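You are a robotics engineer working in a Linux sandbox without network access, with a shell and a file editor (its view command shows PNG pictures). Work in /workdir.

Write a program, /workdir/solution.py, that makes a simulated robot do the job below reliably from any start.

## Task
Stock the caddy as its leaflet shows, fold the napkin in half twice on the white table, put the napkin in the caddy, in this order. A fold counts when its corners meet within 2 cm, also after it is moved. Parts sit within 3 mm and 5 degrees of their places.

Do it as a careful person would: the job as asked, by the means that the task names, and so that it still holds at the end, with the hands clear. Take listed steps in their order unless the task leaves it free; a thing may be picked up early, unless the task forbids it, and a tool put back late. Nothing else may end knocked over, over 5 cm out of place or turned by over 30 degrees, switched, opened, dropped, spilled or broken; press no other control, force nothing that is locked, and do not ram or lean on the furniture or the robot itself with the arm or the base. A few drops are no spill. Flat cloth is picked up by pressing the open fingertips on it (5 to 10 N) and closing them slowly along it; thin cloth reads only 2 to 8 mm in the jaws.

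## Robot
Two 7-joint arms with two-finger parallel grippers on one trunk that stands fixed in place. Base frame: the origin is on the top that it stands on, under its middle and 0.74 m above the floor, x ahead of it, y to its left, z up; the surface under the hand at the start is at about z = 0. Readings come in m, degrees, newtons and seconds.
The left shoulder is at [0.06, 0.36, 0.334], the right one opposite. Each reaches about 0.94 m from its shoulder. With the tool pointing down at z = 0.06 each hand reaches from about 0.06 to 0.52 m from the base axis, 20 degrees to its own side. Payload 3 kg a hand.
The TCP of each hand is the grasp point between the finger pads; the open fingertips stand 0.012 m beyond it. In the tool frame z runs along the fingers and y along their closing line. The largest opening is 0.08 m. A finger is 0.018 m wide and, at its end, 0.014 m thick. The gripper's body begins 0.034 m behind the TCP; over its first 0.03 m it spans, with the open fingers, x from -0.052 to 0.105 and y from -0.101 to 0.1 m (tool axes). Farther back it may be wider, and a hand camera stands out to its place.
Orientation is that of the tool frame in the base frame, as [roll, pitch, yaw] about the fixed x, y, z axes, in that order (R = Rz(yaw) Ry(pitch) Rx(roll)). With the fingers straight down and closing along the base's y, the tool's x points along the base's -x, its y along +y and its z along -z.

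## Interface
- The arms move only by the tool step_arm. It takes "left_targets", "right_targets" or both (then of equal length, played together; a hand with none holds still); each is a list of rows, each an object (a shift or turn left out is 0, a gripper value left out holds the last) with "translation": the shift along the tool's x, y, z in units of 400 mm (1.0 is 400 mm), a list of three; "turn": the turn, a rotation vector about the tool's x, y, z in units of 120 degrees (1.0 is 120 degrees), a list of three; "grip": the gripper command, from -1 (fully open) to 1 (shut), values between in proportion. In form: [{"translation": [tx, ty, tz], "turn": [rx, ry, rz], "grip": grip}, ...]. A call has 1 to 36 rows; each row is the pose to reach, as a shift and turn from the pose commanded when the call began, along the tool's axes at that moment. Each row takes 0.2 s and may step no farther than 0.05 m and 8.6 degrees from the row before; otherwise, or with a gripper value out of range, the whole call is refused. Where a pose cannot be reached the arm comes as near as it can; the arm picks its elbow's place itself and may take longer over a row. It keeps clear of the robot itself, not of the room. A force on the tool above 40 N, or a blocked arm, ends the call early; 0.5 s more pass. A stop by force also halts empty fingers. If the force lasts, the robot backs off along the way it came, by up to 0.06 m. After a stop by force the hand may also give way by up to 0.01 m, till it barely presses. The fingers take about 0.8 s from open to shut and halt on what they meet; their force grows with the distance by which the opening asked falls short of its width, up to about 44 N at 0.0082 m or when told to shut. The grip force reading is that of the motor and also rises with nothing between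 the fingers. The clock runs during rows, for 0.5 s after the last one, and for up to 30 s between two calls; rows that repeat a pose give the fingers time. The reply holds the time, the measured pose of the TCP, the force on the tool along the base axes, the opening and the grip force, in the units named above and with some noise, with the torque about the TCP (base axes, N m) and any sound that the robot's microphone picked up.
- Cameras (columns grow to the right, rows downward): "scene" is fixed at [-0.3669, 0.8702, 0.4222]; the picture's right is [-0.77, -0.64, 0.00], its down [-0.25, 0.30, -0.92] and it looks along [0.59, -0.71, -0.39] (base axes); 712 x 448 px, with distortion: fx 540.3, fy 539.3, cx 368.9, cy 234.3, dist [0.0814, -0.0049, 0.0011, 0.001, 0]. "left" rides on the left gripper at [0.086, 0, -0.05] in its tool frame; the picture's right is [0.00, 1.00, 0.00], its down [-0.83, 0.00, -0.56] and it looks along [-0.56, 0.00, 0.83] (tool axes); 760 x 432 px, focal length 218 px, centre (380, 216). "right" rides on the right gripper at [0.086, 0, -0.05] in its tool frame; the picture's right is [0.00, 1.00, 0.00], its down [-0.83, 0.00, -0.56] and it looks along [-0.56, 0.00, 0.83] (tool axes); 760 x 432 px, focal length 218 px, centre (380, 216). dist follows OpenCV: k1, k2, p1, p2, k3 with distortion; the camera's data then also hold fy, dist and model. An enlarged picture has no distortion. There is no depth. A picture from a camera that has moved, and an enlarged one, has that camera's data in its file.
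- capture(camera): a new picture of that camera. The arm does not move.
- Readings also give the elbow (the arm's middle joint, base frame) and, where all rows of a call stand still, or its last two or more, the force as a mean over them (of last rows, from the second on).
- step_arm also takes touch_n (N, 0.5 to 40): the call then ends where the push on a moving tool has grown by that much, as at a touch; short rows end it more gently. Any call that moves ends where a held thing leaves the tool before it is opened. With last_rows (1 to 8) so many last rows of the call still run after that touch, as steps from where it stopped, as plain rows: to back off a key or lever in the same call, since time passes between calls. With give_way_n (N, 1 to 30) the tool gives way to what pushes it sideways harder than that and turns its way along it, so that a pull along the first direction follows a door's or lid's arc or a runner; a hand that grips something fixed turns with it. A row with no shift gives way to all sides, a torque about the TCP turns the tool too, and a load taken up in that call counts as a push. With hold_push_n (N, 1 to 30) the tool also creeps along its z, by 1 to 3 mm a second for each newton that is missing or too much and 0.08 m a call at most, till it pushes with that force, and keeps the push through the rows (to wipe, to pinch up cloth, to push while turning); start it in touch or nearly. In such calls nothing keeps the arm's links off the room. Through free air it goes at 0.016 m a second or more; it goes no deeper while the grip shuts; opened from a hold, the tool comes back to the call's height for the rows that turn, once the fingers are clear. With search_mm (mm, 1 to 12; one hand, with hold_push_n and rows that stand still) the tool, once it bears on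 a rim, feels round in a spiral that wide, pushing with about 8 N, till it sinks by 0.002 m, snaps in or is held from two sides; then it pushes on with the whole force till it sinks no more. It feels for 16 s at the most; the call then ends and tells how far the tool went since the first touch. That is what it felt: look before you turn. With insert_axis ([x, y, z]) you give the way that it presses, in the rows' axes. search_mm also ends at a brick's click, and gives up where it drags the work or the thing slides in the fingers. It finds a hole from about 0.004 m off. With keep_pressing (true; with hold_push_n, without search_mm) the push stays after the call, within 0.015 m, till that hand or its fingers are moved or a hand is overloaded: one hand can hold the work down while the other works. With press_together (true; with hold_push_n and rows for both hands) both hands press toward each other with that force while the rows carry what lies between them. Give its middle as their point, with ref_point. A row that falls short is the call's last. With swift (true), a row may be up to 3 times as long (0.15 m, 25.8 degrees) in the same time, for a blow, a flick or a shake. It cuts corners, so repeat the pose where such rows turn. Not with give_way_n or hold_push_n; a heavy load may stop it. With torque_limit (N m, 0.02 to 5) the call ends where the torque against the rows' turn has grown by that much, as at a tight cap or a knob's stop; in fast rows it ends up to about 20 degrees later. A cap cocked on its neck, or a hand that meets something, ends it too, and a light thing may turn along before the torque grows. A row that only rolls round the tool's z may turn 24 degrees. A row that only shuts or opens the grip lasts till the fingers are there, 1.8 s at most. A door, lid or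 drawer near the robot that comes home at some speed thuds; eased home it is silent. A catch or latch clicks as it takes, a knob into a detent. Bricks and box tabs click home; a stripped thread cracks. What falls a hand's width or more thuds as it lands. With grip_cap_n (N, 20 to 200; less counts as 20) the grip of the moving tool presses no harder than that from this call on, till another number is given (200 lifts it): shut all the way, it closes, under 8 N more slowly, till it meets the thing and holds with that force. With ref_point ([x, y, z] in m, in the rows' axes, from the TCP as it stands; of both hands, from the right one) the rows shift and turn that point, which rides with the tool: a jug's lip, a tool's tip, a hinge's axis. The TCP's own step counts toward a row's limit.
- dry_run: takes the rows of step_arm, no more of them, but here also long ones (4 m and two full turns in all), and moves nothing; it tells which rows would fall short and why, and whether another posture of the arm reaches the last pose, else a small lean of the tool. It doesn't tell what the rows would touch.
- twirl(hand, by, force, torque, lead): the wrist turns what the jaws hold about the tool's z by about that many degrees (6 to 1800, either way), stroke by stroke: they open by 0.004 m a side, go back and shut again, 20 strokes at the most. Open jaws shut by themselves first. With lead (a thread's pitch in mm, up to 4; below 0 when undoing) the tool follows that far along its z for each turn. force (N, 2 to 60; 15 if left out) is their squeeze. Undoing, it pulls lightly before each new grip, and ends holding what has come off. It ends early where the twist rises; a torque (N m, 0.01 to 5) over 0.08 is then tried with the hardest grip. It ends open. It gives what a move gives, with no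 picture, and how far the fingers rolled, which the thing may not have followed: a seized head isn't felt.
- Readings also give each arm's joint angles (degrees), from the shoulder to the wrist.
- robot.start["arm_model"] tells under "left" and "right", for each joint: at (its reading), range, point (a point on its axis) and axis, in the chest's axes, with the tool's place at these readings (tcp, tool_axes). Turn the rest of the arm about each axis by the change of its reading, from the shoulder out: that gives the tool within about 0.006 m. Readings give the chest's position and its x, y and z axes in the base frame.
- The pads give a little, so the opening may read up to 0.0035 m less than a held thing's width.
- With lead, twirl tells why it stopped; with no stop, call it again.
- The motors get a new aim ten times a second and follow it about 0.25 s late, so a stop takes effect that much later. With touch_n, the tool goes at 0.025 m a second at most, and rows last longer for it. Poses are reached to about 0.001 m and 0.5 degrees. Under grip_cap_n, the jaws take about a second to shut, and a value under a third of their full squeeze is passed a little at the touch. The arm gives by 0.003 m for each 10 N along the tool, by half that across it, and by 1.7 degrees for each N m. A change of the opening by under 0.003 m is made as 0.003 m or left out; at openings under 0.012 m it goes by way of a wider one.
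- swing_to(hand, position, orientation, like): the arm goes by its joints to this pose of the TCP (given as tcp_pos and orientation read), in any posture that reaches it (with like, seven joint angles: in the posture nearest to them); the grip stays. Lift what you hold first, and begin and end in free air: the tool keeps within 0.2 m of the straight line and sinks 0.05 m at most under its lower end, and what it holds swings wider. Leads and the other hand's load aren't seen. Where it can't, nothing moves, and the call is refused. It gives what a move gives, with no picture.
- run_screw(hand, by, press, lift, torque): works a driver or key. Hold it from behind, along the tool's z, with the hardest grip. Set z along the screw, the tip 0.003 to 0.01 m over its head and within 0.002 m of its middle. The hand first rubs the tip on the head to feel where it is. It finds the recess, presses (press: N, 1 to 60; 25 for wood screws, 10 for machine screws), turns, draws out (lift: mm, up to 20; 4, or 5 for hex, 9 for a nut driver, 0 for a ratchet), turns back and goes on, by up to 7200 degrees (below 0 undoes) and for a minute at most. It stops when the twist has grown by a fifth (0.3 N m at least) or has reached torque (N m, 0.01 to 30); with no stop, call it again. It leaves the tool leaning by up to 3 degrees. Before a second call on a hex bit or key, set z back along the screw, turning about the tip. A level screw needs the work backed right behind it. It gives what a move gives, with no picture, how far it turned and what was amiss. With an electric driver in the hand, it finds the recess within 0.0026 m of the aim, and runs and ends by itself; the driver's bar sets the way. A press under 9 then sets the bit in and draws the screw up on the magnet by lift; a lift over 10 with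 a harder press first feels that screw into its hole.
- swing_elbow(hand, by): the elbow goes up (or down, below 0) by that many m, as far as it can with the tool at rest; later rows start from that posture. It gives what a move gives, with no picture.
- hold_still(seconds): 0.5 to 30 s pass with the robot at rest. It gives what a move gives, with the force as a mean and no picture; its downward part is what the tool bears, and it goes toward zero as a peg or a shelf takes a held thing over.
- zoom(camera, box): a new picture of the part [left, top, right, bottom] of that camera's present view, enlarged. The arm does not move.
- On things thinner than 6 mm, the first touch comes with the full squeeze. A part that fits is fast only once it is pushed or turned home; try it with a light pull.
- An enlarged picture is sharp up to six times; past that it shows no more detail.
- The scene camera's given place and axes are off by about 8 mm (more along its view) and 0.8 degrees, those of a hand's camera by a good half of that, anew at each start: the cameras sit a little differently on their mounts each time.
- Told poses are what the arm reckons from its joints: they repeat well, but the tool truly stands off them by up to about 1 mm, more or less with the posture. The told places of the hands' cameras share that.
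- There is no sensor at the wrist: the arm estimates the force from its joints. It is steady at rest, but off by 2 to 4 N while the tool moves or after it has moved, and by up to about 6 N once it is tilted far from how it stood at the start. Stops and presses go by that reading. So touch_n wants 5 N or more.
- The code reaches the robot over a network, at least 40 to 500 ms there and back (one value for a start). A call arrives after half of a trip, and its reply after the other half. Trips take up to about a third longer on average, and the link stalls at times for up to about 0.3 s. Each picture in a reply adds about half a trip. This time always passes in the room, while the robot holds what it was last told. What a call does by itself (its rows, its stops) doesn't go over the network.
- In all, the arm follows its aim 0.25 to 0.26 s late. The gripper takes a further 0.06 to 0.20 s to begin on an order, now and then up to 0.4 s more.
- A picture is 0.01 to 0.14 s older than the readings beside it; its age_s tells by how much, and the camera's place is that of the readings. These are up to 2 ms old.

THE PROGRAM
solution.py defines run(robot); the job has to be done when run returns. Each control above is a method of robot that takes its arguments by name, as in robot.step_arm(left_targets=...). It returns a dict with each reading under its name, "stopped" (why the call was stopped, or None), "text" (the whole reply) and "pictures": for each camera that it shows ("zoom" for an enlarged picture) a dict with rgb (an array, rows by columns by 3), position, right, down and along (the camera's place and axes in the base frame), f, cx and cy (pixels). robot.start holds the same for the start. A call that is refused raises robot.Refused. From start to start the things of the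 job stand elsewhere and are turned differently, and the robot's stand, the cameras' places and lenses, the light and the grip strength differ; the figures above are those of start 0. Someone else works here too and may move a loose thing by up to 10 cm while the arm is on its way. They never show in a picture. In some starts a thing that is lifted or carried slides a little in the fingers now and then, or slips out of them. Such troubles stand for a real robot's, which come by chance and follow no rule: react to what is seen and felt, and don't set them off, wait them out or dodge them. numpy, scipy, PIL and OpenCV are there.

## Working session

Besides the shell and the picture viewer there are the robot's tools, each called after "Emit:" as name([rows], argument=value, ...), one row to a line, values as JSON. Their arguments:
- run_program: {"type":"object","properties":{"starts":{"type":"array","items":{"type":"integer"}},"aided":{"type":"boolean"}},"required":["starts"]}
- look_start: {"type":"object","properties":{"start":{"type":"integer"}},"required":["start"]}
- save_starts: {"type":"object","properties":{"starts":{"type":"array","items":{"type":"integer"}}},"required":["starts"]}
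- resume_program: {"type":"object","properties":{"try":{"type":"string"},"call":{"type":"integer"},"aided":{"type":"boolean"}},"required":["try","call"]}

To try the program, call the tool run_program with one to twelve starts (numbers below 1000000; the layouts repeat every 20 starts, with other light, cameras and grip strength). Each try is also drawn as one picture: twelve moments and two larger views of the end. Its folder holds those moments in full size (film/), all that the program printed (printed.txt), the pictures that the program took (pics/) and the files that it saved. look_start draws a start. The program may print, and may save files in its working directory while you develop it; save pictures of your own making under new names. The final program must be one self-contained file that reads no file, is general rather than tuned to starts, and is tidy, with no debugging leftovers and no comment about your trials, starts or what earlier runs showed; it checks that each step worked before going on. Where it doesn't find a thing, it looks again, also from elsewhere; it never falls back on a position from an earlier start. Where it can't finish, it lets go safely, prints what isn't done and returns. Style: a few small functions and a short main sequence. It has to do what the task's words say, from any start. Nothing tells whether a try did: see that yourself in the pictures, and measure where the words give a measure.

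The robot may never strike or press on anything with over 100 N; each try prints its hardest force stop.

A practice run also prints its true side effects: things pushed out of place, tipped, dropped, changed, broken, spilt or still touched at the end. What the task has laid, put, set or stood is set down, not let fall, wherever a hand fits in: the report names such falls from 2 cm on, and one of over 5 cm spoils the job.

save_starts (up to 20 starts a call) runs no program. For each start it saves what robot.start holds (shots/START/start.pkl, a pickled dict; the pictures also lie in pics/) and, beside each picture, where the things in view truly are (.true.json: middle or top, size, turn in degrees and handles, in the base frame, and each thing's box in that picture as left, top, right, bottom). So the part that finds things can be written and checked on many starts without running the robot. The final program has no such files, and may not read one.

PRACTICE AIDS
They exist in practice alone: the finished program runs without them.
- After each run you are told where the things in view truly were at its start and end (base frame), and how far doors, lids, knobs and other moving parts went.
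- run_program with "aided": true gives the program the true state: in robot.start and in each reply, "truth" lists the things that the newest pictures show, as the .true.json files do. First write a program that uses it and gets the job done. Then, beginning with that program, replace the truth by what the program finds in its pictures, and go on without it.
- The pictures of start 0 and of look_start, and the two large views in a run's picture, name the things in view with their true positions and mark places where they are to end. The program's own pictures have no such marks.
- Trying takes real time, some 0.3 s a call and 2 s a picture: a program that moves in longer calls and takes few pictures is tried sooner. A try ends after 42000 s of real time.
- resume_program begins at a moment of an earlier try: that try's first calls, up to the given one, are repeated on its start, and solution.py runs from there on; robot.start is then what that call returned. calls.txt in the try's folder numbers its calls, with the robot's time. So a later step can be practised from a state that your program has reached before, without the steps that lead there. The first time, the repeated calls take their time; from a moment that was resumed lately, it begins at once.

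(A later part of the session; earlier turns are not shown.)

Emit:
run_program(starts=[54,55,56,57,58,59,60,61,62,63,64,65], aided=true)

```text
start 54: the program ran to its end; ended at 309 s after 169 calls; force stops 0; side effects: none; picture: runs/103_start54/film.png
truly, at the start (base frame, m): white salt shaker middle [0.402, -0.447, 0.04], turned 90.0 degrees; black pepper shaker middle [0.402, -0.52, 0.04], turned 90.0 degrees; hot sauce bottle middle [0.402, -0.593, 0.064], turned -90.0 degrees; honey pot middle [0.328, -0.56, 0.031], turned 90.0 degrees; honey pot lid middle [0.328, -0.48, 0.021], turned 90.0 degrees; steel shaker cap middle [0.254, -0.447, 0.014], turned 90.0 degrees; steel shaker cap middle [0.254, -0.52, 0.014], turned 90.0 degrees; black sauce cap middle [0.254, -0.593, 0.015], turned 90.0 degrees; napkin middle [0.411, -0.239, 0.024], its own corners [[0.364, -0.354, 0.004], [0.411, -0.261, 0.001], [0.502, -0.132, 0.001], [0.342, -0.228, 0.006]], 22% lying open; white table top [0.365, -0.085, 0.0], turned -90.0 degrees; caddy top [0.328, -0.52, 0.006], turned -90.0 degrees; wooden table caddy middle [0.357, -0.52, 0.011], turned -90.0 degrees; leaflet middle [0.643, 0.239, 0.133], turned -94.0 degrees
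truly, at the end (base frame, m): white salt shaker middle [0.478, -0.432, 0.04], turned 90.0 degrees; black pepper shaker middle [0.478, -0.49, 0.04], turned 89.0 degrees; hot sauce bottle middle [0.478, -0.549, 0.064], turned -90.0 degrees; honey pot middle [0.478, -0.607, 0.031], turned 90.0 degrees; honey pot lid middle [0.479, -0.607, 0.065], turned 90.0 degrees; steel shaker cap middle [0.478, -0.432, 0.072], turned 90.0 degrees; steel shaker cap middle [0.478, -0.49, 0.072], turned 88.0 degrees; black sauce cap middle [0.478, -0.549, 0.115], turned 90.0 degrees; napkin middle [0.411, -0.239, 0.024], its own corners [[0.364, -0.354, 0.004], [0.411, -0.261, 0.001], [0.502, -0.132, 0.001], [0.342, -0.228, 0.006]], 22% lying open; caddy top [0.329, -0.52, 0.006], turned -90.0 degrees; wooden table caddy middle [0.358, -0.52, 0.011], turned -90.0 degrees; blue shorts middle [0.334, 0.352, 0.04], its own corners (two of the hem, then the upper outer ends) [[0.391, 0.168, 0.034], [0.407, 0.186, 0.042], [0.487, 0.3, 0.033], [0.487, 0.289, 0.042]], the middle of its top edge [0.495, 0.48, 0.048], 33% lying open; folded beige shorts middle [0.346, 0.325, 0.024], turned -89.0 degrees; folded grey shorts middle [0.338, 0.322, 0.008], turned -91.0 degrees; leaflet middle [0.643, 0.239, 0.133], turned -94.0 degrees

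start 55: the program ran to its end; ended at 268 s after 186 calls; force stops 0; side effects: none; picture: runs/103_start55/film.png
truly, at the start (base frame, m): white salt shaker middle [0.402, -0.447, 0.04], turned 90.0 degrees; black pepper shaker middle [0.402, -0.52, 0.04], turned 90.0 degrees; hot sauce bottle middle [0.402, -0.593, 0.064], turned -90.0 degrees; honey pot middle [0.328, -0.56, 0.031], turned 90.0 degrees; honey pot lid middle [0.328, -0.48, 0.021], turned 90.0 degrees; steel shaker cap middle [0.254, -0.447, 0.014], turned 90.0 degrees; steel shaker cap middle [0.254, -0.52, 0.014], turned 90.0 degrees; black sauce cap middle [0.254, -0.593, 0.015], turned 90.0 degrees; napkin middle [0.411, -0.239, 0.024], its own corners [[0.364, -0.354, 0.004], [0.411, -0.261, 0.001], [0.502, -0.132, 0.001], [0.342, -0.228, 0.006]], 22% lying open; white table top [0.365, -0.085, 0.0], turned -90.0 degrees; caddy top [0.328, -0.52, 0.006], turned -90.0 degrees; wooden table caddy middle [0.357, -0.52, 0.011], turned -90.0 degrees; leaflet middle [0.673, 0.241, 0.133], turned -88.0 degrees
truly, at the end (base frame, m): white salt shaker middle [0.478, -0.432, 0.04], turned 94.0 degrees; black pepper shaker middle [0.479, -0.491, 0.04], turned 90.0 degrees; hot sauce bottle middle [0.477, -0.549, 0.064], turned -89.0 degrees; honey pot middle [0.479, -0.607, 0.031], turned 90.0 degrees; honey pot lid middle [0.479, -0.608, 0.065], turned 90.0 degrees; steel shaker cap middle [0.478, -0.432, 0.072], turned 90.0 degrees; steel shaker cap middle [0.479, -0.491, 0.072], turned 90.0 degrees; black sauce cap middle [0.477, -0.549, 0.115], turned 90.0 degrees; napkin middle [0.411, -0.239, 0.024], its own corners [[0.364, -0.354, 0.004], [0.411, -0.261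, 0.001], [0.502, -0.132, 0.001], [0.342, -0.228, 0.006]], 22% lying open; caddy top [0.329, -0.52, 0.006], turned -90.0 degrees; wooden table caddy middle [0.358, -0.52, 0.011], turned -90.0 degrees; blue shorts middle [0.334, 0.352, 0.04], its own corners (two of the hem, then the upper outer ends) [[0.391, 0.168, 0.034], [0.407, 0.186, 0.042], [0.487, 0.3, 0.033], [0.487, 0.289, 0.042]], the middle of its top edge [0.495, 0.48, 0.048], 33% lying open; folded beige shorts middle [0.346, 0.325, 0.024], turned -89.0 degrees; folded grey shorts middle [0.338, 0.322, 0.008], turned -91.0 degrees; leaflet middle [0.673, 0.241, 0.133], turned -88.0 degrees

start 56: the program ran to its end; ended at 260 s after 172 calls; force stops 0; side effects: none; picture: runs/103_start56/film.png
truly, at the start (base frame, m): white salt shaker middle [0.402, -0.447, 0.04], turned 90.0 degrees; black pepper shaker middle [0.402, -0.52, 0.04], turned 90.0 degrees; hot sauce bottle middle [0.402, -0.593, 0.064], turned -90.0 degrees; honey pot middle [0.328, -0.56, 0.031], turned 90.0 degrees; honey pot lid middle [0.328, -0.48, 0.021], turned 90.0 degrees; steel shaker cap middle [0.254, -0.447, 0.014], turned 90.0 degrees; steel shaker cap middle [0.254, -0.52, 0.014], turned 90.0 degrees; black sauce cap middle [0.254, -0.593, 0.015], turned 90.0 degrees; napkin middle [0.411, -0.239, 0.024], its own corners [[0.364, -0.354, 0.004], [0.411, -0.261, 0.001], [0.502, -0.132, 0.001], [0.342, -0.228, 0.006]], 22% lying open; white table top [0.365, -0.085, 0.0], turned -90.0 degrees; caddy top [0.328, -0.52, 0.006], turned -90.0 degrees; wooden table caddy middle [0.357, -0.52, 0.011], turned -90.0 degrees; leaflet middle [0.643, 0.296, 0.133], turned -94.0 degrees
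truly, at the end (base frame, m): white salt shaker middle [0.478, -0.432, 0.04], turned 91.0 degrees; black pepper shaker middle [0.478, -0.49, 0.04], turned 90.0 degrees; hot sauce bottle middle [0.478, -0.548, 0.064], turned -90.0 degrees; honey pot middle [0.479, -0.606, 0.031], turned 90.0 degrees; honey pot lid middle [0.479, -0.606, 0.065], turned 91.0 degrees; steel shaker cap middle [0.478, -0.432, 0.072], turned 90.0 degrees; steel shaker cap middle [0.478, -0.49, 0.072], turned 90.0 degrees; black sauce cap middle [0.478, -0.548, 0.115], turned 90.0 degrees; napkin middle [0.411, -0.239, 0.024], its own corners [[0.364, -0.354, 0.004], [0.411, -0.261, 0.001], [0.502, -0.132, 0.001], [0.342, -0.228, 0.006]], 22% lying open; white table top [0.365, -0.085, 0.0], turned -90.0 degrees; caddy top [0.329, -0.52, 0.006], turned -90.0 degrees; wooden table caddy middle [0.358, -0.52, 0.011], turned -90.0 degrees; blue shorts middle [0.334, 0.352, 0.04], its own corners (two of the hem, then the upper outer ends) [[0.391, 0.168, 0.034], [0.407, 0.186, 0.042], [0.487, 0.3, 0.033], [0.487, 0.289, 0.042]], the middle of its top edge [0.495, 0.48, 0.048], 33% lying open; folded beige shorts middle [0.346, 0.325, 0.024], turned -89.0 degrees; folded grey shorts middle [0.338, 0.322, 0.008], turned -91.0 degrees; leaflet middle [0.643, 0.296, 0.133], turned -94.0 degrees

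start 57: the program ran to its end; ended at 248 s after 163 calls; force stops 0; side effects: none; picture: runs/103_start57/film.png
truly, at the start (base frame, m): white salt shaker middle [0.402, -0.447, 0.04], turned 90.0 degrees; black pepper shaker middle [0.402, -0.52, 0.04], turned 90.0 degrees; hot sauce bottle middle [0.402, -0.593, 0.064], turned -90.0 degrees; honey pot middle [0.328, -0.56, 0.031], turned 90.0 degrees; honey pot lid middle [0.328, -0.48, 0.021], turned 90.0 degrees; steel shaker cap middle [0.254, -0.447, 0.014], turned 90.0 degrees; steel shaker cap middle [0.254, -0.52, 0.014], turned 90.0 degrees; black sauce cap middle [0.254, -0.593, 0.015], turned 90.0 degrees; napkin middle [0.411, -0.239, 0.024], its own corners [[0.364, -0.354, 0.004], [0.411, -0.261, 0.001], [0.502, -0.132, 0.001], [0.342, -0.228, 0.006]], 22% lying open; white table top [0.365, -0.085, 0.0], turned -90.0 degrees; caddy top [0.328, -0.52, 0.006], turned -90.0 degrees; wooden table caddy middle [0.357, -0.52, 0.011], turned -90.0 degrees; leaflet middle [0.675, 0.244, 0.133], turned -88.0 degrees
truly, at the end (base frame, m): white salt shaker middle [0.477, -0.434, 0.04], turned 91.0 degrees; black pepper shaker middle [0.478, -0.491, 0.04], turned 89.0 degrees; hot sauce bottle middle [0.478, -0.549, 0.064], turned -90.0 degrees; honey pot middle [0.477, -0.606, 0.031], turned 90.0 degrees; honey pot lid middle [0.477, -0.607, 0.065], turned 90.0 degrees; steel shaker cap middle [0.477, -0.434, 0.072], turned 90.0 degrees; steel shaker cap middle [0.478, -0.491, 0.072], turned 89.0 degrees; black sauce cap middle [0.478, -0.549, 0.115], turned 90.0 degrees; napkin middle [0.411, -0.239, 0.024], its own corners [[0.364, -0.354, 0.004], [0.411, -0.261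, 0.001], [0.502, -0.132, 0.001], [0.342, -0.228, 0.006]], 22% lying open; caddy top [0.328, -0.52, 0.006], turned -90.0 degrees; wooden table caddy middle [0.357, -0.52, 0.011], turned -90.0 degrees; blue shorts middle [0.334, 0.352, 0.04], its own corners (two of the hem, then the upper outer ends) [[0.391, 0.168, 0.034], [0.407, 0.186, 0.042], [0.487, 0.3, 0.033], [0.487, 0.289, 0.042]], the middle of its top edge [0.495, 0.48, 0.048], 33% lying open; folded beige shorts middle [0.346, 0.325, 0.024], turned -89.0 degrees; folded grey shorts middle [0.338, 0.322, 0.008], turned -91.0 degrees; leaflet middle [0.675, 0.244, 0.133], turned -88.0 degrees

start 58: the program ran to its end; ended at 280 s after 186 calls; force stops 0; side effects: none; picture: runs/103_start58/film.png
truly, at the start (base frame, m): white salt shaker middle [0.402, -0.447, 0.04], turned 90.0 degrees; black pepper shaker middle [0.402, -0.52, 0.04], turned 90.0 degrees; hot sauce bottle middle [0.402, -0.593, 0.064], turned -90.0 degrees; honey pot middle [0.328, -0.56, 0.031], turned 90.0 degrees; honey pot lid middle [0.328, -0.48, 0.021], turned 90.0 degrees; steel shaker cap middle [0.254, -0.447, 0.014], turned 90.0 degrees; steel shaker cap middle [0.254, -0.52, 0.014], turned 90.0 degrees; black sauce cap middle [0.254, -0.593, 0.015], turned 90.0 degrees; napkin middle [0.411, -0.239, 0.024], its own corners [[0.364, -0.354, 0.004], [0.411, -0.261, 0.001], [0.502, -0.132, 0.001], [0.342, -0.228, 0.006]], 22% lying open; white table top [0.365, -0.085, 0.0], turned -90.0 degrees; caddy top [0.328, -0.52, 0.006], turned -90.0 degrees; wooden table caddy middle [0.357, -0.52, 0.011], turned -90.0 degrees; leaflet middle [0.641, 0.237, 0.133], turned -93.0 degrees
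truly, at the end (base frame, m): white salt shaker middle [0.477, -0.433, 0.04], turned 91.0 degrees; black pepper shaker middle [0.478, -0.49, 0.04], turned 90.0 degrees; hot sauce bottle middle [0.477, -0.549, 0.064], turned -90.0 degrees; honey pot middle [0.477, -0.606, 0.031], turned 90.0 degrees; honey pot lid middle [0.477, -0.605, 0.065], turned 90.0 degrees; steel shaker cap middle [0.477, -0.433, 0.072], turned 90.0 degrees; steel shaker cap middle [0.478, -0.49, 0.072], turned 90.0 degrees; black sauce cap middle [0.477, -0.549, 0.115], turned 90.0 degrees; napkin middle [0.411, -0.239, 0.024], its own corners [[0.364, -0.354, 0.004], [0.411, -0.261, 0.001], [0.502, -0.132, 0.001], [0.342, -0.228, 0.006]], 22% lying open; caddy top [0.328, -0.52, 0.006], turned -90.0 degrees; wooden table caddy middle [0.357, -0.52, 0.011], turned -90.0 degrees; blue shorts middle [0.334, 0.352, 0.04], its own corners (two of the hem, then the upper outer ends) [[0.391, 0.168, 0.034], [0.407, 0.186, 0.042], [0.487, 0.3, 0.033], [0.487, 0.289, 0.042]], the middle of its top edge [0.495, 0.48, 0.048], 33% lying open; folded beige shorts middle [0.346, 0.325, 0.024], turned -89.0 degrees; folded grey shorts middle [0.338, 0.322, 0.008], turned -91.0 degrees; leaflet middle [0.641, 0.237, 0.133], turned -93.0 degrees

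start 59: the program ran to its end; ended at 394 s after 231 calls; force stops 1, the hardest at 44 N; side effects: none; picture: runs/103_start59/film.png
truly, at the start (base frame, m): white salt shaker middle [0.402, -0.447, 0.04], turned 90.0 degrees; black pepper shaker middle [0.402, -0.52, 0.04], turned 90.0 degrees; hot sauce bottle middle [0.402, -0.593, 0.064], turned -90.0 degrees; honey pot middle [0.328, -0.56, 0.031], turned 90.0 degrees; honey pot lid middle [0.328, -0.48, 0.021], turned 90.0 degrees; steel shaker cap middle [0.254, -0.447, 0.014], turned 90.0 degrees; steel shaker cap middle [0.254, -0.52, 0.014], turned 90.0 degrees; black sauce cap middle [0.254, -0.593, 0.015], turned 90.0 degrees; napkin middle [0.411, -0.239, 0.024], its own corners [[0.364, -0.354, 0.004], [0.411, -0.261, 0.001], [0.502, -0.132, 0.001], [0.342, -0.228, 0.006]], 22% lying open; white table top [0.365, -0.085, 0.0], turned -90.0 degrees; caddy top [0.328, -0.52, 0.006], turned -90.0 degrees; wooden table caddy middle [0.357, -0.52, 0.011], turned -90.0 degrees; leaflet middle [0.654, 0.254, 0.133], turned -98.0 degrees
truly, at the end (base frame, m): white salt shaker middle [0.477, -0.432, 0.04], turned 91.0 degrees; black pepper shaker middle [0.478, -0.491, 0.04], turned 90.0 degrees; hot sauce bottle middle [0.478, -0.55, 0.064], turned -100.0 degrees; honey pot middle [0.478, -0.607, 0.031], turned 90.0 degrees; honey pot lid middle [0.478, -0.608, 0.065], turned 89.0 degrees; steel shaker cap middle [0.477, -0.432, 0.072], turned 90.0 degrees; steel shaker cap middle [0.478, -0.491, 0.072], turned 90.0 degrees; black sauce cap middle [0.478, -0.55, 0.115], turned 90.0 degrees; napkin middle [0.411, -0.239, 0.024], its own corners [[0.364, -0.354, 0.004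], [0.411, -0.261, 0.001], [0.502, -0.132, 0.001], [0.342, -0.228, 0.006]], 22% lying open; white table top [0.365, -0.085, 0.0], turned -90.0 degrees; caddy top [0.329, -0.52, 0.006], turned -90.0 degrees; wooden table caddy middle [0.358, -0.52, 0.011], turned -90.0 degrees; blue shorts middle [0.334, 0.352, 0.04], its own corners (two of the hem, then the upper outer ends) [[0.391, 0.168, 0.034], [0.407, 0.186, 0.042], [0.487, 0.3, 0.033], [0.487, 0.289, 0.042]], the middle of its top edge [0.495, 0.48, 0.048], 33% lying open; folded beige shorts middle [0.346, 0.325, 0.024], turned -89.0 degrees; folded grey shorts middle [0.338, 0.322, 0.008], turned -91.0 degrees; leaflet middle [0.654, 0.254, 0.133], turned -98.0 degrees

start 60: the program ran to its end; ended at 286 s after 161 calls; force stops 0; side effects: none; picture: runs/103_start60/film.png
truly, at the start (base frame, m): white salt shaker middle [0.402, -0.447, 0.04], turned 90.0 degrees; black pepper shaker middle [0.402, -0.52, 0.04], turned 90.0 degrees; hot sauce bottle middle [0.402, -0.593, 0.064], turned -90.0 degrees; honey pot middle [0.328, -0.56, 0.031], turned 90.0 degrees; honey pot lid middle [0.328, -0.48, 0.021], turned 90.0 degrees; steel shaker cap middle [0.254, -0.447, 0.014], turned 90.0 degrees; black sauce cap middle [0.254, -0.593, 0.015], turned 90.0 degrees; napkin middle [0.411, -0.239, 0.024], its own corners [[0.364, -0.354, 0.004], [0.411, -0.261, 0.001], [0.502, -0.132, 0.001], [0.342, -0.228, 0.006]], 22% lying open; white table top [0.365, -0.085, 0.0], turned -90.0 degrees; caddy top [0.328, -0.52, 0.006], turned -90.0 degrees; leaflet middle [0.659, 0.196, 0.133], turned -97.0 degrees; wooden table caddy middle [0.357, -0.52, 0.011], turned -90.0 degrees
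truly, at the end (base frame, m): white salt shaker middle [0.478, -0.432, 0.04], turned 90.0 degrees; black pepper shaker middle [0.478, -0.49, 0.04], turned 90.0 degrees; hot sauce bottle middle [0.477, -0.549, 0.064], turned -89.0 degrees; honey pot middle [0.478, -0.606, 0.031], turned 90.0 degrees; honey pot lid middle [0.478, -0.607, 0.065], turned 90.0 degrees; steel shaker cap middle [0.478, -0.432, 0.072], turned 90.0 degrees; steel shaker cap middle [0.478, -0.49, 0.072], turned 89.0 degrees; black sauce cap middle [0.477, -0.549, 0.115], turned 90.0 degrees; napkin middle [0.411, -0.239, 0.024], its own corners [[0.364, -0.354, 0.004], [0.411, -0.261, 0.001], [0.502, -0.132, 0.001], [0.342, -0.228, 0.006]], 22% lying open; caddy top [0.329, -0.52, 0.006], turned -90.0 degrees; wooden table caddy middle [0.358, -0.52, 0.011], turned -90.0 degrees; blue shorts middle [0.334, 0.352, 0.04], its own corners (two of the hem, then the upper outer ends) [[0.391, 0.168, 0.034], [0.407, 0.186, 0.042], [0.487, 0.3, 0.033], [0.487, 0.289, 0.042]], the middle of its top edge [0.495, 0.48, 0.048], 33% lying open; folded beige shorts middle [0.346, 0.325, 0.024], turned -89.0 degrees; folded grey shorts middle [0.338, 0.322, 0.008], turned -91.0 degrees; leaflet middle [0.659, 0.196, 0.133], turned -97.0 degrees

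start 61: the program ran to its end; ended at 361 s after 233 calls; force stops 0; side effects: none; picture: runs/103_start61/film.png
truly, at the start (base frame, m): white salt shaker middle [0.402, -0.447, 0.04], turned 90.0 degrees; black pepper shaker middle [0.402, -0.52, 0.04], turned 90.0 degrees; hot sauce bottle middle [0.402, -0.593, 0.064], turned -90.0 degrees; honey pot middle [0.328, -0.56, 0.031], turned 90.0 degrees; honey pot lid middle [0.328, -0.48, 0.021], turned 90.0 degrees; steel shaker cap middle [0.254, -0.447, 0.014], turned 90.0 degrees; steel shaker cap middle [0.254, -0.52, 0.014], turned 90.0 degrees; napkin middle [0.411, -0.239, 0.024], its own corners [[0.363, -0.354, 0.004], [0.411, -0.261, 0.001], [0.502, -0.132, 0.001], [0.342, -0.228, 0.006]], 22% lying open; white table top [0.365, -0.085, 0.0], turned -90.0 degrees; caddy top [0.328, -0.52, 0.006], turned -90.0 degrees; wooden table caddy middle [0.357, -0.52, 0.011], turned -90.0 degrees; leaflet middle [0.632, 0.267, 0.133], turned -95.0 degrees
truly, at the end (base frame, m): white salt shaker middle [0.478, -0.433, 0.04], turned 97.0 degrees; black pepper shaker middle [0.478, -0.49, 0.04], turned 91.0 degrees; hot sauce bottle middle [0.478, -0.55, 0.064], turned -90.0 degrees; honey pot middle [0.479, -0.607, 0.031], turned 92.0 degrees; honey pot lid middle [0.479, -0.607, 0.065], turned 90.0 degrees; steel shaker cap middle [0.478, -0.433, 0.072], turned 91.0 degrees; steel shaker cap middle [0.478, -0.49, 0.072], turned 90.0 degrees; black sauce cap middle [0.478, -0.55, 0.115], turned 91.0 degrees; napkin middle [0.411, -0.239, 0.024], its own corners [[0.363, -0.354, 0.004], [0.411, -0.261, 0.001], [0.502, -0.132, 0.001], [0.342, -0.228, 0.006]], 22% lying open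; caddy top [0.329, -0.521, 0.006], turned -90.0 degrees; wooden table caddy middle [0.358, -0.521, 0.011], turned -90.0 degrees; blue shorts middle [0.334, 0.352, 0.04], its own corners (two of the hem, then the upper outer ends) [[0.391, 0.168, 0.034], [0.407, 0.186, 0.042], [0.487, 0.3, 0.033], [0.487, 0.289, 0.042]], the middle of its top edge [0.495, 0.479, 0.048], 33% lying open; folded beige shorts middle [0.346, 0.325, 0.024], turned -89.0 degrees; folded grey shorts middle [0.338, 0.322, 0.008], turned -91.0 degrees; leaflet middle [0.632, 0.267, 0.133], turned -95.0 degrees

start 62: the program ran to its end; ended at 417 s after 314 calls; force stops 0; side effects: tc pepper cap is still touched; picture: runs/103_start62/film.png
truly, at the start (base frame, m): white salt shaker middle [0.402, -0.447, 0.04], turned 90.0 degrees; black pepper shaker middle [0.402, -0.52, 0.04], turned 90.0 degrees; hot sauce bottle middle [0.402, -0.593, 0.064], turned -90.0 degrees; honey pot middle [0.328, -0.56, 0.031], turned 90.0 degrees; honey pot lid middle [0.328, -0.48, 0.021], turned 90.0 degrees; steel shaker cap middle [0.254, -0.447, 0.014], turned 90.0 degrees; steel shaker cap middle [0.254, -0.52, 0.014], turned 90.0 degrees; black sauce cap middle [0.254, -0.593, 0.015], turned 90.0 degrees; napkin middle [0.411, -0.239, 0.024], its own corners [[0.364, -0.354, 0.004], [0.411, -0.261, 0.001], [0.502, -0.132, 0.001], [0.342, -0.228, 0.006]], 22% lying open; white table top [0.365, -0.085, 0.0], turned -90.0 degrees; caddy top [0.328, -0.52, 0.006], turned -90.0 degrees; wooden table caddy middle [0.357, -0.52, 0.011], turned -90.0 degrees; leaflet middle [0.632, 0.228, 0.133], turned -94.0 degrees
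truly, at the end (base frame, m): white salt shaker middle [0.478, -0.434, 0.04], turned 91.0 degrees; black pepper shaker middle [0.478, -0.491, 0.04], turned 91.0 degrees; hot sauce bottle middle [0.477, -0.55, 0.064], turned -90.0 degrees; honey pot middle [0.476, -0.607, 0.031], turned 90.0 degrees; honey pot lid middle [0.475, -0.607, 0.065], turned 91.0 degrees; steel shaker cap middle [0.478, -0.434, 0.072], turned 91.0 degrees; steel shaker cap middle [0.482, -0.489, 0.082], turned 160.0 degrees; black sauce cap middle [0.254, -0.593, 0.015], turned 90.0 degrees; napkin middle [0.411, -0.239, 0.024], its own corners [[0.364, -0.354, 0.004], [0.411, -0.261, 0.001], [0.502, -0.132, 0.001], [0.342, -0.228, 0.006]], 22% lying open; caddy top [0.328, -0.52, 0.006], turned -90.0 degrees; wooden table caddy middle [0.357, -0.52, 0.011], turned -90.0 degrees; blue shorts middle [0.334, 0.352, 0.04], its own corners (two of the hem, then the upper outer ends) [[0.391, 0.168, 0.034], [0.407, 0.186, 0.042], [0.487, 0.3, 0.033], [0.487, 0.289, 0.042]], the middle of its top edge [0.495, 0.48, 0.048], 33% lying open; folded beige shorts middle [0.346, 0.325, 0.024], turned -89.0 degrees; folded grey shorts middle [0.338, 0.322, 0.008], turned -91.0 degrees; leaflet middle [0.632, 0.228, 0.133], turned -94.0 degrees

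start 63: the program ran to its end; ended at 328 s after 220 calls; force stops 2, the hardest at 45 N; side effects: tc salt is still touched; picture: runs/103_start63/film.png
truly, at the start (base frame, m): white salt shaker middle [0.402, -0.447, 0.04], turned 90.0 degrees; black pepper shaker middle [0.402, -0.52, 0.04], turned 90.0 degrees; hot sauce bottle middle [0.402, -0.593, 0.064], turned -90.0 degrees; honey pot middle [0.328, -0.56, 0.031], turned 90.0 degrees; honey pot lid middle [0.328, -0.48, 0.021], turned 90.0 degrees; steel shaker cap middle [0.254, -0.52, 0.014], turned 90.0 degrees; napkin middle [0.411, -0.239, 0.024], its own corners [[0.364, -0.354, 0.004], [0.411, -0.261, 0.001], [0.502, -0.132, 0.001], [0.342, -0.228, 0.006]], 22% lying open; white table top [0.365, -0.085, 0.0], turned -90.0 degrees; caddy top [0.328, -0.52, 0.006], turned -90.0 degrees; wooden table caddy middle [0.357, -0.52, 0.011], turned -90.0 degrees; leaflet middle [0.643, 0.222, 0.133], turned -90.0 degrees
truly, at the end (base frame, m): white salt shaker middle [0.468, -0.428, 0.057], turned 87.0 degrees; black pepper shaker middle [0.4, -0.518, 0.04], turned 91.0 degrees; hot sauce bottle middle [0.401, -0.591, 0.064], turned -89.0 degrees; honey pot middle [0.327, -0.559, 0.031], turned 91.0 degrees; honey pot lid middle [0.325, -0.479, 0.021], turned 91.0 degrees; steel shaker cap middle [0.252, -0.52, 0.014], turned 91.0 degrees; napkin middle [0.411, -0.239, 0.024], its own corners [[0.364, -0.354, 0.004], [0.411, -0.261, 0.001], [0.502, -0.132, 0.001], [0.342, -0.228, 0.006]], 22% lying open; caddy top [0.326, -0.519, 0.006], turned -89.0 degrees; wooden table caddy middle [0.355, -0.518, 0.011], turned -89.0 degrees; blue shorts middle [0.334, 0.352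, 0.04], its own corners (two of the hem, then the upper outer ends) [[0.391, 0.168, 0.034], [0.407, 0.186, 0.042], [0.487, 0.3, 0.033], [0.487, 0.289, 0.042]], the middle of its top edge [0.495, 0.48, 0.048], 33% lying open; folded beige shorts middle [0.346, 0.325, 0.024], turned -89.0 degrees; folded grey shorts middle [0.338, 0.322, 0.008], turned -91.0 degrees; leaflet middle [0.643, 0.222, 0.133], turned -90.0 degrees

start 64: the program ran to its end; ended at 233 s after 170 calls; force stops 0; side effects: none; picture: runs/103_start64/film.png
truly, at the start (base frame, m): white salt shaker middle [0.402, -0.447, 0.04], turned 90.0 degrees; black pepper shaker middle [0.402, -0.52, 0.04], turned 90.0 degrees; hot sauce bottle middle [0.402, -0.593, 0.064], turned -90.0 degrees; honey pot middle [0.328, -0.56, 0.031], turned 90.0 degrees; honey pot lid middle [0.328, -0.48, 0.021], turned 90.0 degrees; steel shaker cap middle [0.254, -0.447, 0.014], turned 90.0 degrees; steel shaker cap middle [0.254, -0.52, 0.014], turned 90.0 degrees; black sauce cap middle [0.254, -0.593, 0.015], turned 90.0 degrees; napkin middle [0.411, -0.239, 0.024], its own corners [[0.364, -0.354, 0.004], [0.411, -0.261, 0.001], [0.502, -0.132, 0.001], [0.342, -0.228, 0.006]], 22% lying open; white table top [0.365, -0.085, 0.0], turned -90.0 degrees; caddy top [0.328, -0.52, 0.006], turned -90.0 degrees; leaflet middle [0.649, 0.197, 0.133], turned -92.0 degrees; wooden table caddy middle [0.357, -0.52, 0.011], turned -90.0 degrees
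truly, at the end (base frame, m): white salt shaker middle [0.478, -0.432, 0.04], turned 92.0 degrees; black pepper shaker middle [0.479, -0.49, 0.04], turned 91.0 degrees; hot sauce bottle middle [0.478, -0.549, 0.064], turned -89.0 degrees; honey pot middle [0.479, -0.607, 0.031], turned 91.0 degrees; honey pot lid middle [0.48, -0.607, 0.065], turned 90.0 degrees; steel shaker cap middle [0.478, -0.432, 0.072], turned 93.0 degrees; steel shaker cap middle [0.479, -0.49, 0.072], turned 89.0 degrees; black sauce cap middle [0.478, -0.549, 0.115], turned 90.0 degrees; napkin middle [0.411, -0.239, 0.024], its own corners [[0.364, -0.354, 0.004], [0.411, -0.261, 0.001], [0.502, -0.132, 0.001], [0.342, -0.228, 0.006]], 22% lying open; caddy top [0.329, -0.52, 0.006], turned -90.0 degrees; wooden table caddy middle [0.358, -0.52, 0.011], turned -90.0 degrees; blue shorts middle [0.334, 0.352, 0.04], its own corners (two of the hem, then the upper outer ends) [[0.391, 0.168, 0.034], [0.407, 0.186, 0.042], [0.487, 0.3, 0.033], [0.487, 0.289, 0.042]], the middle of its top edge [0.495, 0.48, 0.048], 33% lying open; folded beige shorts middle [0.346, 0.325, 0.024], turned -89.0 degrees; folded grey shorts middle [0.338, 0.322, 0.008], turned -91.0 degrees; leaflet middle [0.649, 0.197, 0.133], turned -92.0 degrees

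start 65: the program ran to its end; ended at 229 s after 164 calls; force stops 1, the hardest at 40 N; side effects: none; picture: runs/103_start65/film.png
truly, at the start (base frame, m): white salt shaker middle [0.402, -0.447, 0.04], turned 90.0 degrees; black pepper shaker middle [0.402, -0.52, 0.04], turned 90.0 degrees; hot sauce bottle middle [0.402, -0.593, 0.064], turned -90.0 degrees; honey pot middle [0.328, -0.56, 0.031], turned 90.0 degrees; honey pot lid middle [0.328, -0.48, 0.021], turned 90.0 degrees; napkin middle [0.411, -0.239, 0.024], its own corners [[0.364, -0.354, 0.004], [0.411, -0.261, 0.001], [0.502, -0.132, 0.001], [0.342, -0.228, 0.006]], 22% lying open; white table top [0.365, -0.085, 0.0], turned -90.0 degrees; caddy top [0.328, -0.52, 0.006], turned -90.0 degrees; wooden table caddy middle [0.357, -0.52, 0.011], turned -90.0 degrees; leaflet middle [0.651, 0.173, 0.133], turned -89.0 degrees
truly, at the end (base frame, m): white salt shaker middle [0.479, -0.434, 0.04], turned 90.0 degrees; black pepper shaker middle [0.479, -0.491, 0.04], turned 90.0 degrees; hot sauce bottle middle [0.479, -0.549, 0.064], turned -90.0 degrees; honey pot middle [0.477, -0.607, 0.031], turned 90.0 degrees; honey pot lid middle [0.476, -0.608, 0.065], turned 90.0 degrees; steel shaker cap middle [0.479, -0.434, 0.072], turned 90.0 degrees; steel shaker cap middle [0.479, -0.491, 0.072], turned 90.0 degrees; black sauce cap middle [0.479, -0.549, 0.115], turned 90.0 degrees; napkin middle [0.411, -0.239, 0.024], its own corners [[0.364, -0.354, 0.004], [0.411, -0.261, 0.001], [0.502, -0.132, 0.001], [0.342, -0.228, 0.006]], 22% lying open; white table top [0.365, -0.085, 0.0], turned -90.0 degrees; caddy top [0.329, -0.52, 0.006], turned -90.0 degrees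; wooden table caddy middle [0.358, -0.52, 0.011], turned -90.0 degrees; blue shorts middle [0.334, 0.352, 0.04], its own corners (two of the hem, then the upper outer ends) [[0.391, 0.168, 0.034], [0.407, 0.186, 0.042], [0.487, 0.3, 0.033], [0.487, 0.289, 0.042]], the middle of its top edge [0.495, 0.48, 0.048], 33% lying open; folded beige shorts middle [0.346, 0.325, 0.024], turned -89.0 degrees; folded grey shorts middle [0.338, 0.322, 0.008], turned -91.0 degrees; leaflet middle [0.651, 0.173, 0.133], turned -89.0 degrees
```

```bash
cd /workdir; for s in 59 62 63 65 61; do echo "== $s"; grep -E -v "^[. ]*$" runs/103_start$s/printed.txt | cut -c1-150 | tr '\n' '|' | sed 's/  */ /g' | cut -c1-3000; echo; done
```

```text
== 59
 search 0.32/0.15 search 0.31/0.13 search 0.24/0.03 search 0.59/0.11 search 0.52/0.11 search 0.50/0.50 search 0.50/0.19 | sighted [0.4 1.2] 0.50/0.50| sighted [0.3 0.4] 0.48/0.48| lowered [0 0] 0.1| sighted [-0.5 0.5] 0.48/0.48|pepper shaker 56.6| sighted [0.8 0.4] 0.49/0.49| sighted [0.5 0.1] 0.48/0.48| lowered [0 0] 0.7| sighted [ 0.2 -0.4] 0.49/0.49|sauce bottle 84.6| sighted [1.1 0. ] 0.55/0.55| sighted [0.1 0.3] 0.25/0.25| lowered [0 0] 16.5| lowered [ 1.1 -1.6] 16.6| lowered [-1.1 1.6] 16.1| lowered [1.6 1.1] 16.8| lowered [-1.6 -1.1] 16.6| lowered [ 2.3 -3.3] 17.1| lowered [-2.3 3.3] 16.3| lowered [3.3 2.3] 17.0| lowered [-3.3 -2.3] 17.6| lowered [ 3.9 -0.7] 17.8| lowered [-3.9 0.7] 17.9| lowered [0.7 3.9] 18.5| lowered [-0.7 -3.9] 18.9|TROUBLE the sauce bottle does not go into its place| search 0.57/0.13 search 0.49/0.13 search 0.63/0.38 search 0.38/0.15 search 0.34/0.10sauce bottle 188.2| sighted [ 1.4 -0. ] 0.36/0.36| lowered [0 0] 23.9| lowered [ 1.1 -1.6] 24.0| lowered [-1.1 1.6] 8.9| lowered [1.6 1.1] 23.7| lowered [-1.6 -1.1] 8.2|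 sighted [-1.3 -0.2] 0.27/0.38|honey pot 221.8| sighted [ 0.7 -0.1] 0.40/0.40| sighted [-0.4 0.2] 0.44/0.44| lowered [0 0] -0.6| sighted [-0.1 0.3] 0.42/0.42|honey pot lid 248.9| sighted [ 1.3 -0.8] 0.52/0.52| sighted [0.3 1.3] 0.49/0.49| lowered [0 0] -0.5| sighted [-0.1 0.6] 0.47/0.47|salt cap 277.8| sighted [0.9 1.3] 0.39/0.39| sighted [-0.2 0.8] 0.66/0.66| lowered [0 0] 1.1| sighted [0.3 0.2] 0.53/0.53|pepper cap 319.0| sighted [ 1.6 -0.4] 0.50/0.50| sighted [-0.4 -0.1] 0.75/0.75| lowered [0 0] 1.4| sighted [0.2 0.1] 0.65/0.65|sauce cap 356.8| sighted [ 1. -0.5] 0.33/0.33| sighted [-0.4 -0.1] 0.65/0.65| lowered [0 0] 1.7| sighted [0.7 0.7] 0.60/0.60|MOUNT [-0.00326, -0.00124, 0.00363, 0.00221, 0.00614, 0.003] Caddy(x=np.float64(0.3557840871027903), y=np.float64(-0.5201233930056144), angle=np.float|real 687.4884259700775 02:45:12|

== 62
 search 0.33/0.12 search 0.36/0.13 search 0.19/0.04 search 0.53/0.12 search 0.47/0.09 search 0.50/0.46 search 0.46/0.19 | sighted [0.6 1. ] 0.48/0.48| sighted [0.9 0.5] 0.47/0.47| lowered [0 0] 0.5| sighted [-0.6 0.1] 0.48/0.48|pepper shaker 48.0| sighted [1.2 0.4] 0.47/0.47| sighted [0.2 0.1] 0.44/0.44| lowered [0 0] 0.3| sighted [ 0.7 -0.7] 0.50/0.50|sauce bottle 69.1| sighted [0.8 0.1] 0.51/0.51| sighted [0.1 0.7] 0.24/0.24| lowered [0 0] -0.5| sighted [-0.8 0. ] 0.28/0.28|honey pot 90.8| sighted [0.7 0. ] 0.42/0.42| sighted [0.2 0.6] 0.60/0.60| lowered [0 0] -0.3| sighted [-0.7 -0.2] 0.62/0.62|honey pot lid 113.8| sighted [-0.1 -0.5] 0.61/0.61| sighted [0.2 1. ] 0.68/0.68| lowered [0 0] 0.2| sighted [-0.7 0.4] 0.61/0.61|salt cap 136.6| sighted [0.8 0.4] 0.35/0.35| sighted [ 1.5 -0.4] 0.68/0.68| lowered [0 0] 2.1| sighted [ 1.1 -1.1] 0.48/0.48|pepper cap 169.4| sighted [1.7 0.5] 0.53/0.53| sighted [0.6 0.9] 0.72/0.72|TROUBLE a move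 ended early: stopped in row 9 (right hand): the held thing left the tool; the commanded pose is now the measured one| search 0.45/0.21 search 0.57/0.11pepper cap 203.4| sighted [1. 0.8] 0.45/0.45| sighted [0.4 0.8] 0.50/0.50| lowered [0 0] 10.2| lowered [1.1 1.6] 10.2| lowered [-1.1 -1.6] 10.1| lowered [-1.6 1.1] 10.1| lowered [ 1.6 -1.1] 10.3| lowered [2.3 3.3] 10.1| lowered [-2.3 -3.3] 10.3| lowered [-3.3 2.3] 10.1| lowered [ 3.3 -2.3] 10.3| lowered [-0.7 3.9] 10.3| lowered [ 0.7 -3.9] 10.1| lowered [-3.9 -0.7] 10.1| lowered [3.9 0.7] 10.2|TROUBLE the pepper cap does not go into its place| search 0.57/0.11pepper cap 287.1| sighted [1.5 0.9] 0.45/0.45| lowered [0 0] 10.6| lowered [1.1 1.6] 10.6| lowered [-1.1 -1.6] 10.4| lowered [-1.6 1.1] 10.3| lowered [ 1.6 -1.1] 10.2| lowered [2.3 3.3] 10.4| lowered [-2.3 -3.3] 10.5| lowered [-3.3 2.3] 10.4| lowered [ 3.3 -2.3] 10.5| lowered [-0.7 3.9] 10.4| lowered [ 0.7 -3.9] 10.6| lowered [-3.9 -0.7] 10.4| lowered [3.9 0.7] 10.3|TROUBLE the pepper cap does not go into its place| search 0.58/0.11pepper cap 364.8| sighted [1.8 1. ] 0.45/0.45| lowered [0 0] 14.2| lowered [1.1 1.6] 14.3| lowered [-1.1 -1.6] 14.3| lowered [-1.6 1.1] 14.2| lowered [ 1.6 -1.1] 14.2| lowered [2.3 3.3] 14.2| lowered [-2.3 -3.3] 14.3| lowered [-3.3 2.3] 14.3| lowered [ 3.3 -2.3] 14.4| lowered [-0.7 3.9] 14.0| lowered [ 0.7 -3.9] 14.0| lowered [-3.9 -0.7] 13.9| lowered [3.9 0.7] 14.0|TROUBLE the pepper cap does not go into its place|EXC Trouble('the pepper cap does not go into its place') [('run', 1246), ('main', 1309), ('stock_caddy', 640), ('place', 610), ('lower_into_place', 60|real 823.1112248897552 02:46:47|

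== 63
 search 0.34/0.13 search 0.37/0.14 search 0.19/0.05 search 0.43/0.16 search 0.44/0.08 search 0.55/0.51 search 0.51/0.19 | sighted [0.6 0.4] 0.46/0.46| sighted [-0. 0.] 0.46/0.46|TROUBLE a move ended early: stopped in row 1 (right hand): the force on the tool passed its limit at 40 N (the readings are from after the stop); the | search 0.23/0.12 search 0.21/0.01 search 0.44/0.09 search 0.36/0.07 search 0.57/0.35 search 0.35/0.17 search 0.32/0.11sal| sighted [0.7 0.6] 0.24/0.24| lowered [0 0] 28.9| lowered [ 1.7 -1. ] 28.1| lowered [-1.7 1. ] 28.6| lowered [1. 1.7] 27.0| lowered [-1. -1.7] 27.7| lowered [ 3.5 -2. ] 25.6| lowered [-3.5 2. ] 27.6| lowered [2. 3.5] 27.2| lowered [-2. -3.5] 27.4| lowered [3.9 1. ] 25.8| lowered [-3.9 -1. ] 27.7| lowered [-1. 3.9] 26.4| lowered [ 1. -3.9] 25.1|TROUBLE the salt shaker does not go into its place| search 0.23/0.12 search 0.22/0.01 search 0.45/0.09 search 0.44/0.09 search 0.54/0.33 search 0.33/0.16 search 0.30/0.11sal| sighted [0. 0.4] 0.20/0.20| lowered [0 0] 26.3| lowered [ 1.7 -1. ] 25.6| lowered [-1.7 1. ] 27.1| lowered [1. 1.7] 25.9| lowered [-1. -1.7] 25.8| lowered [ 3.5 -2. ] 23.9| lowered [-3.5 2. ] 26.6| lowered [2. 3.5] 26.0| lowered [-2. -3.5] 25.9| lowered [3.9 1. ] 24.4| lowered [-3.9 -1. ] 25.7| lowered [-1. 3.9] 25.0| lowered [ 1. -3.9] 24.3|TROUBLE the salt shaker does not go into its place| search 0.23/0.11 search 0.23/0.01 search 0.43/0.09 search 0.40/0.08 search 0.57/0.33 search 0.33/0.17 search 0.32/0.11sal| sighted [-0.2 0.7] 0.22/0.22| lowered [0 0] 27.4| lowered [ 1.7 -1. ] 26.4| lowered [-1.7 1. ] 27.7| lowered [1. 1.7] 25.9| lowered [-1. -1.7] 25.7| lowered [ 3.5 -2. ] 23.8| lowered [-3.5 2. ] 26.1| lowered [2. 3.5] 25.8| lowered [-2. -3.5] 25.8| lowered [3.9 1. ] 24.8| lowered [-3.9 -1. ] 25.8| lowered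 [-1. 3.9] 25.6| lowered [ 1. -3.9] 24.8|TROUBLE the salt shaker does not go into its place|EXC Trouble('the salt shaker does not go into its place') [('run', 1246), ('main', 1309), ('stock_caddy', 640), ('place', 610), ('lower_into_place', 6|real 681.1525583267212 02:44:24|

== 65
 search 0.33/0.13 search 0.36/0.11 search 0.21/0.01 search 0.54/0.10 search 0.45/0.07 search 0.50/0.42 search 0.42/0.20 | sighted [0.3 0.4] 0.49/0.49| sighted [ 0.4 -0.1] 0.51/0.51| lowered [0 0] 13.7| lowered [ 1.7 -1. ] 1.0| sighted [ 0.6 -1.2] 0.50/0.50|pepper shaker 48.4| sighted [ 1. -0.1] 0.49/0.49| sighted [-0.2 -0.3] 0.50/0.50| lowered [0 0] 0.5| sighted [ 0.6 -0.3] 0.53/0.53|sauce bottle 70.1| sighted [ 0.9 -0.6] 0.56/0.56| sighted [-0.2 -0.8] 0.29/0.40| lowered [0 0] 0.1| sighted [-0.8 0.2] 0.28/0.37|honey pot 92.9| sighted [ 0.7 -0.9] 0.47/0.47| sighted [-0.1 -0.4] 0.62/0.62| lowered [0 0] -0.2| sighted [-0.7 0.4] 0.65/0.65|honey pot lid 114.4| sighted [-0.1 -0.8] 0.62/0.62| sighted [-0.3 0.2] 0.70/0.70| lowered [0 0] 0.4| sighted [-0.5 0.1] 0.62/0.62|salt cap 137.8| sighted [ 1.8 -1.6] 0.41/0.41| sighted [ 1.1 -1.2] 0.70/0.70| lowered [0 0] 1.5| sighted [0.1 0.2] 0.50/0.50|pepper cap 167.0| sighted [ 2.1 -0.1] 0.55/0.55| sighted [0.9 0.3] 0.73/0.73| lowered [0 0] 0.7| sighted [-0.2 0.5] 0.55/0.55|sauce cap 197.1| sighted [ 1.7 -1.1] 0.36/0.36| sighted [ 0.1 -0.6] 0.66/0.66| lowered [0 0] 1.6| sighted [0.3 0.3] 0.60/0.60|MOUNT [-0.00235, 0.00227, 0.00353, 0.01398, -0.00074, -0.0023] Caddy(x=np.float64(0.35605629164864194), y=np.float64(-0.5207778801390734), angle=np.fl|real 385.4160852432251 02:39:31|

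== 61
 search 0.26/0.16 search 0.23/0.13 search 0.07/0.03 search 0.35/0.34 search 0.31/0.20 search 0.22/0.10 search 0.37/0.25 | sighted [0.5 0.7] 0.56/0.56| sighted [-2. -2.9] 0.09/0.21|TROUBLE something is not where it should stand| search 0.31/0.12 search 0.33/0.11 search 0.25/0.03 search 0.55/0.11 search 0.45/0.12 search 0.60/0.53 search 0.53/0.21 | sighted [0.6 1.2] 0.49/0.49| sighted [-0.3 0.5] 0.47/0.47|TROUBLE a move ended early: stopped in row 6 (right hand): the held thing left the tool; the commanded pose is now the measured one| search 0.36/0.12 search 0.32/0.11 search 0.25/0.02 search 0.56/0.11 search 0.44/0.11 search 0.55/0.50 search 0.50/0.20 | sighted [0.1 0.8] 0.48/0.48| sighted [0. 0.1] 0.47/0.47| lowered [0 0] 0.0| sighted [0.5 0.9] 0.48/0.48|pepper shaker 141.0| sighted [0.6 0.8] 0.46/0.46| sighted [ 0. -0.2] 0.48/0.48| lowered [0 0] -0.2| sighted [0.2 0.1] 0.50/0.50|sauce bottle 162.1| sighted [0.9 0.2] 0.55/0.55| sighted [0.5 0.5] 0.26/0.26| lowered [0 0] 0.7| sighted [-0.6 0.3] 0.30/0.34|honey pot 182.9| sighted [ 1.5 -0.1] 0.40/0.40| sighted [0.3 0.3] 0.54/0.54|TROUBLE a move ended early: stopped in row 9 (right hand): the held thing left the tool; the commanded pose is now the measured one| search 0.53/0.12 search 0.44/0.11 search 0.59/0.51 search 0.51/0.21 search 0.55/0.10honey pot 215.6| sighted [ 2.4 -0.4] 0.26/0.26| sighted [ 0.5 -0.3] 0.45/0.45| lowered [0 0] -0.3| sighted [0.5 0.3] 0.42/0.42|honey pot lid 239.2| sighted [ 2.9 -0.4] 0.49/0.49| sighted [0.1 1. ] 0.50/0.50| lowered [0 0] 0.4| sighted [-0.2 0.9] 0.48/0.48|salt cap 262.5| sighted [1.9 0.8] 0.41/0.41| sighted [-0.5 -0.1] 0.61/0.61| lowered [0 0] 11.3| lowered [ 1.4 -1.4] 11.2| lowered [-1.4 1.4] 3.7| sighted [-0. -0.4] 0.47/0.47|pepper cap 298.0| sighted [2.2 0.7] 0.49/0.49| sighted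 [-0.1 0.3] 0.75/0.75| lowered [0 0] 0.7| sighted [ 0.8 -0.2] 0.61/0.61|sauce cap 329.9| sighted [ 2.6 -0.9] 0.37/0.37| sighted [ 0.5 -1.3] 0.68/0.68| lowered [0 0] 1.2| sighted [ 0.9 -0.2] 0.67/0.67|MOUNT [0.00394, 0.00806, -0.00356, 0.0054, -0.00049, -0.00072] Caddy(x=np.float64(0.3546275249799212), y=np.float64(-0.5179344033524722), angle=np.flo|real 604.2331590652466 02:43:49|
```

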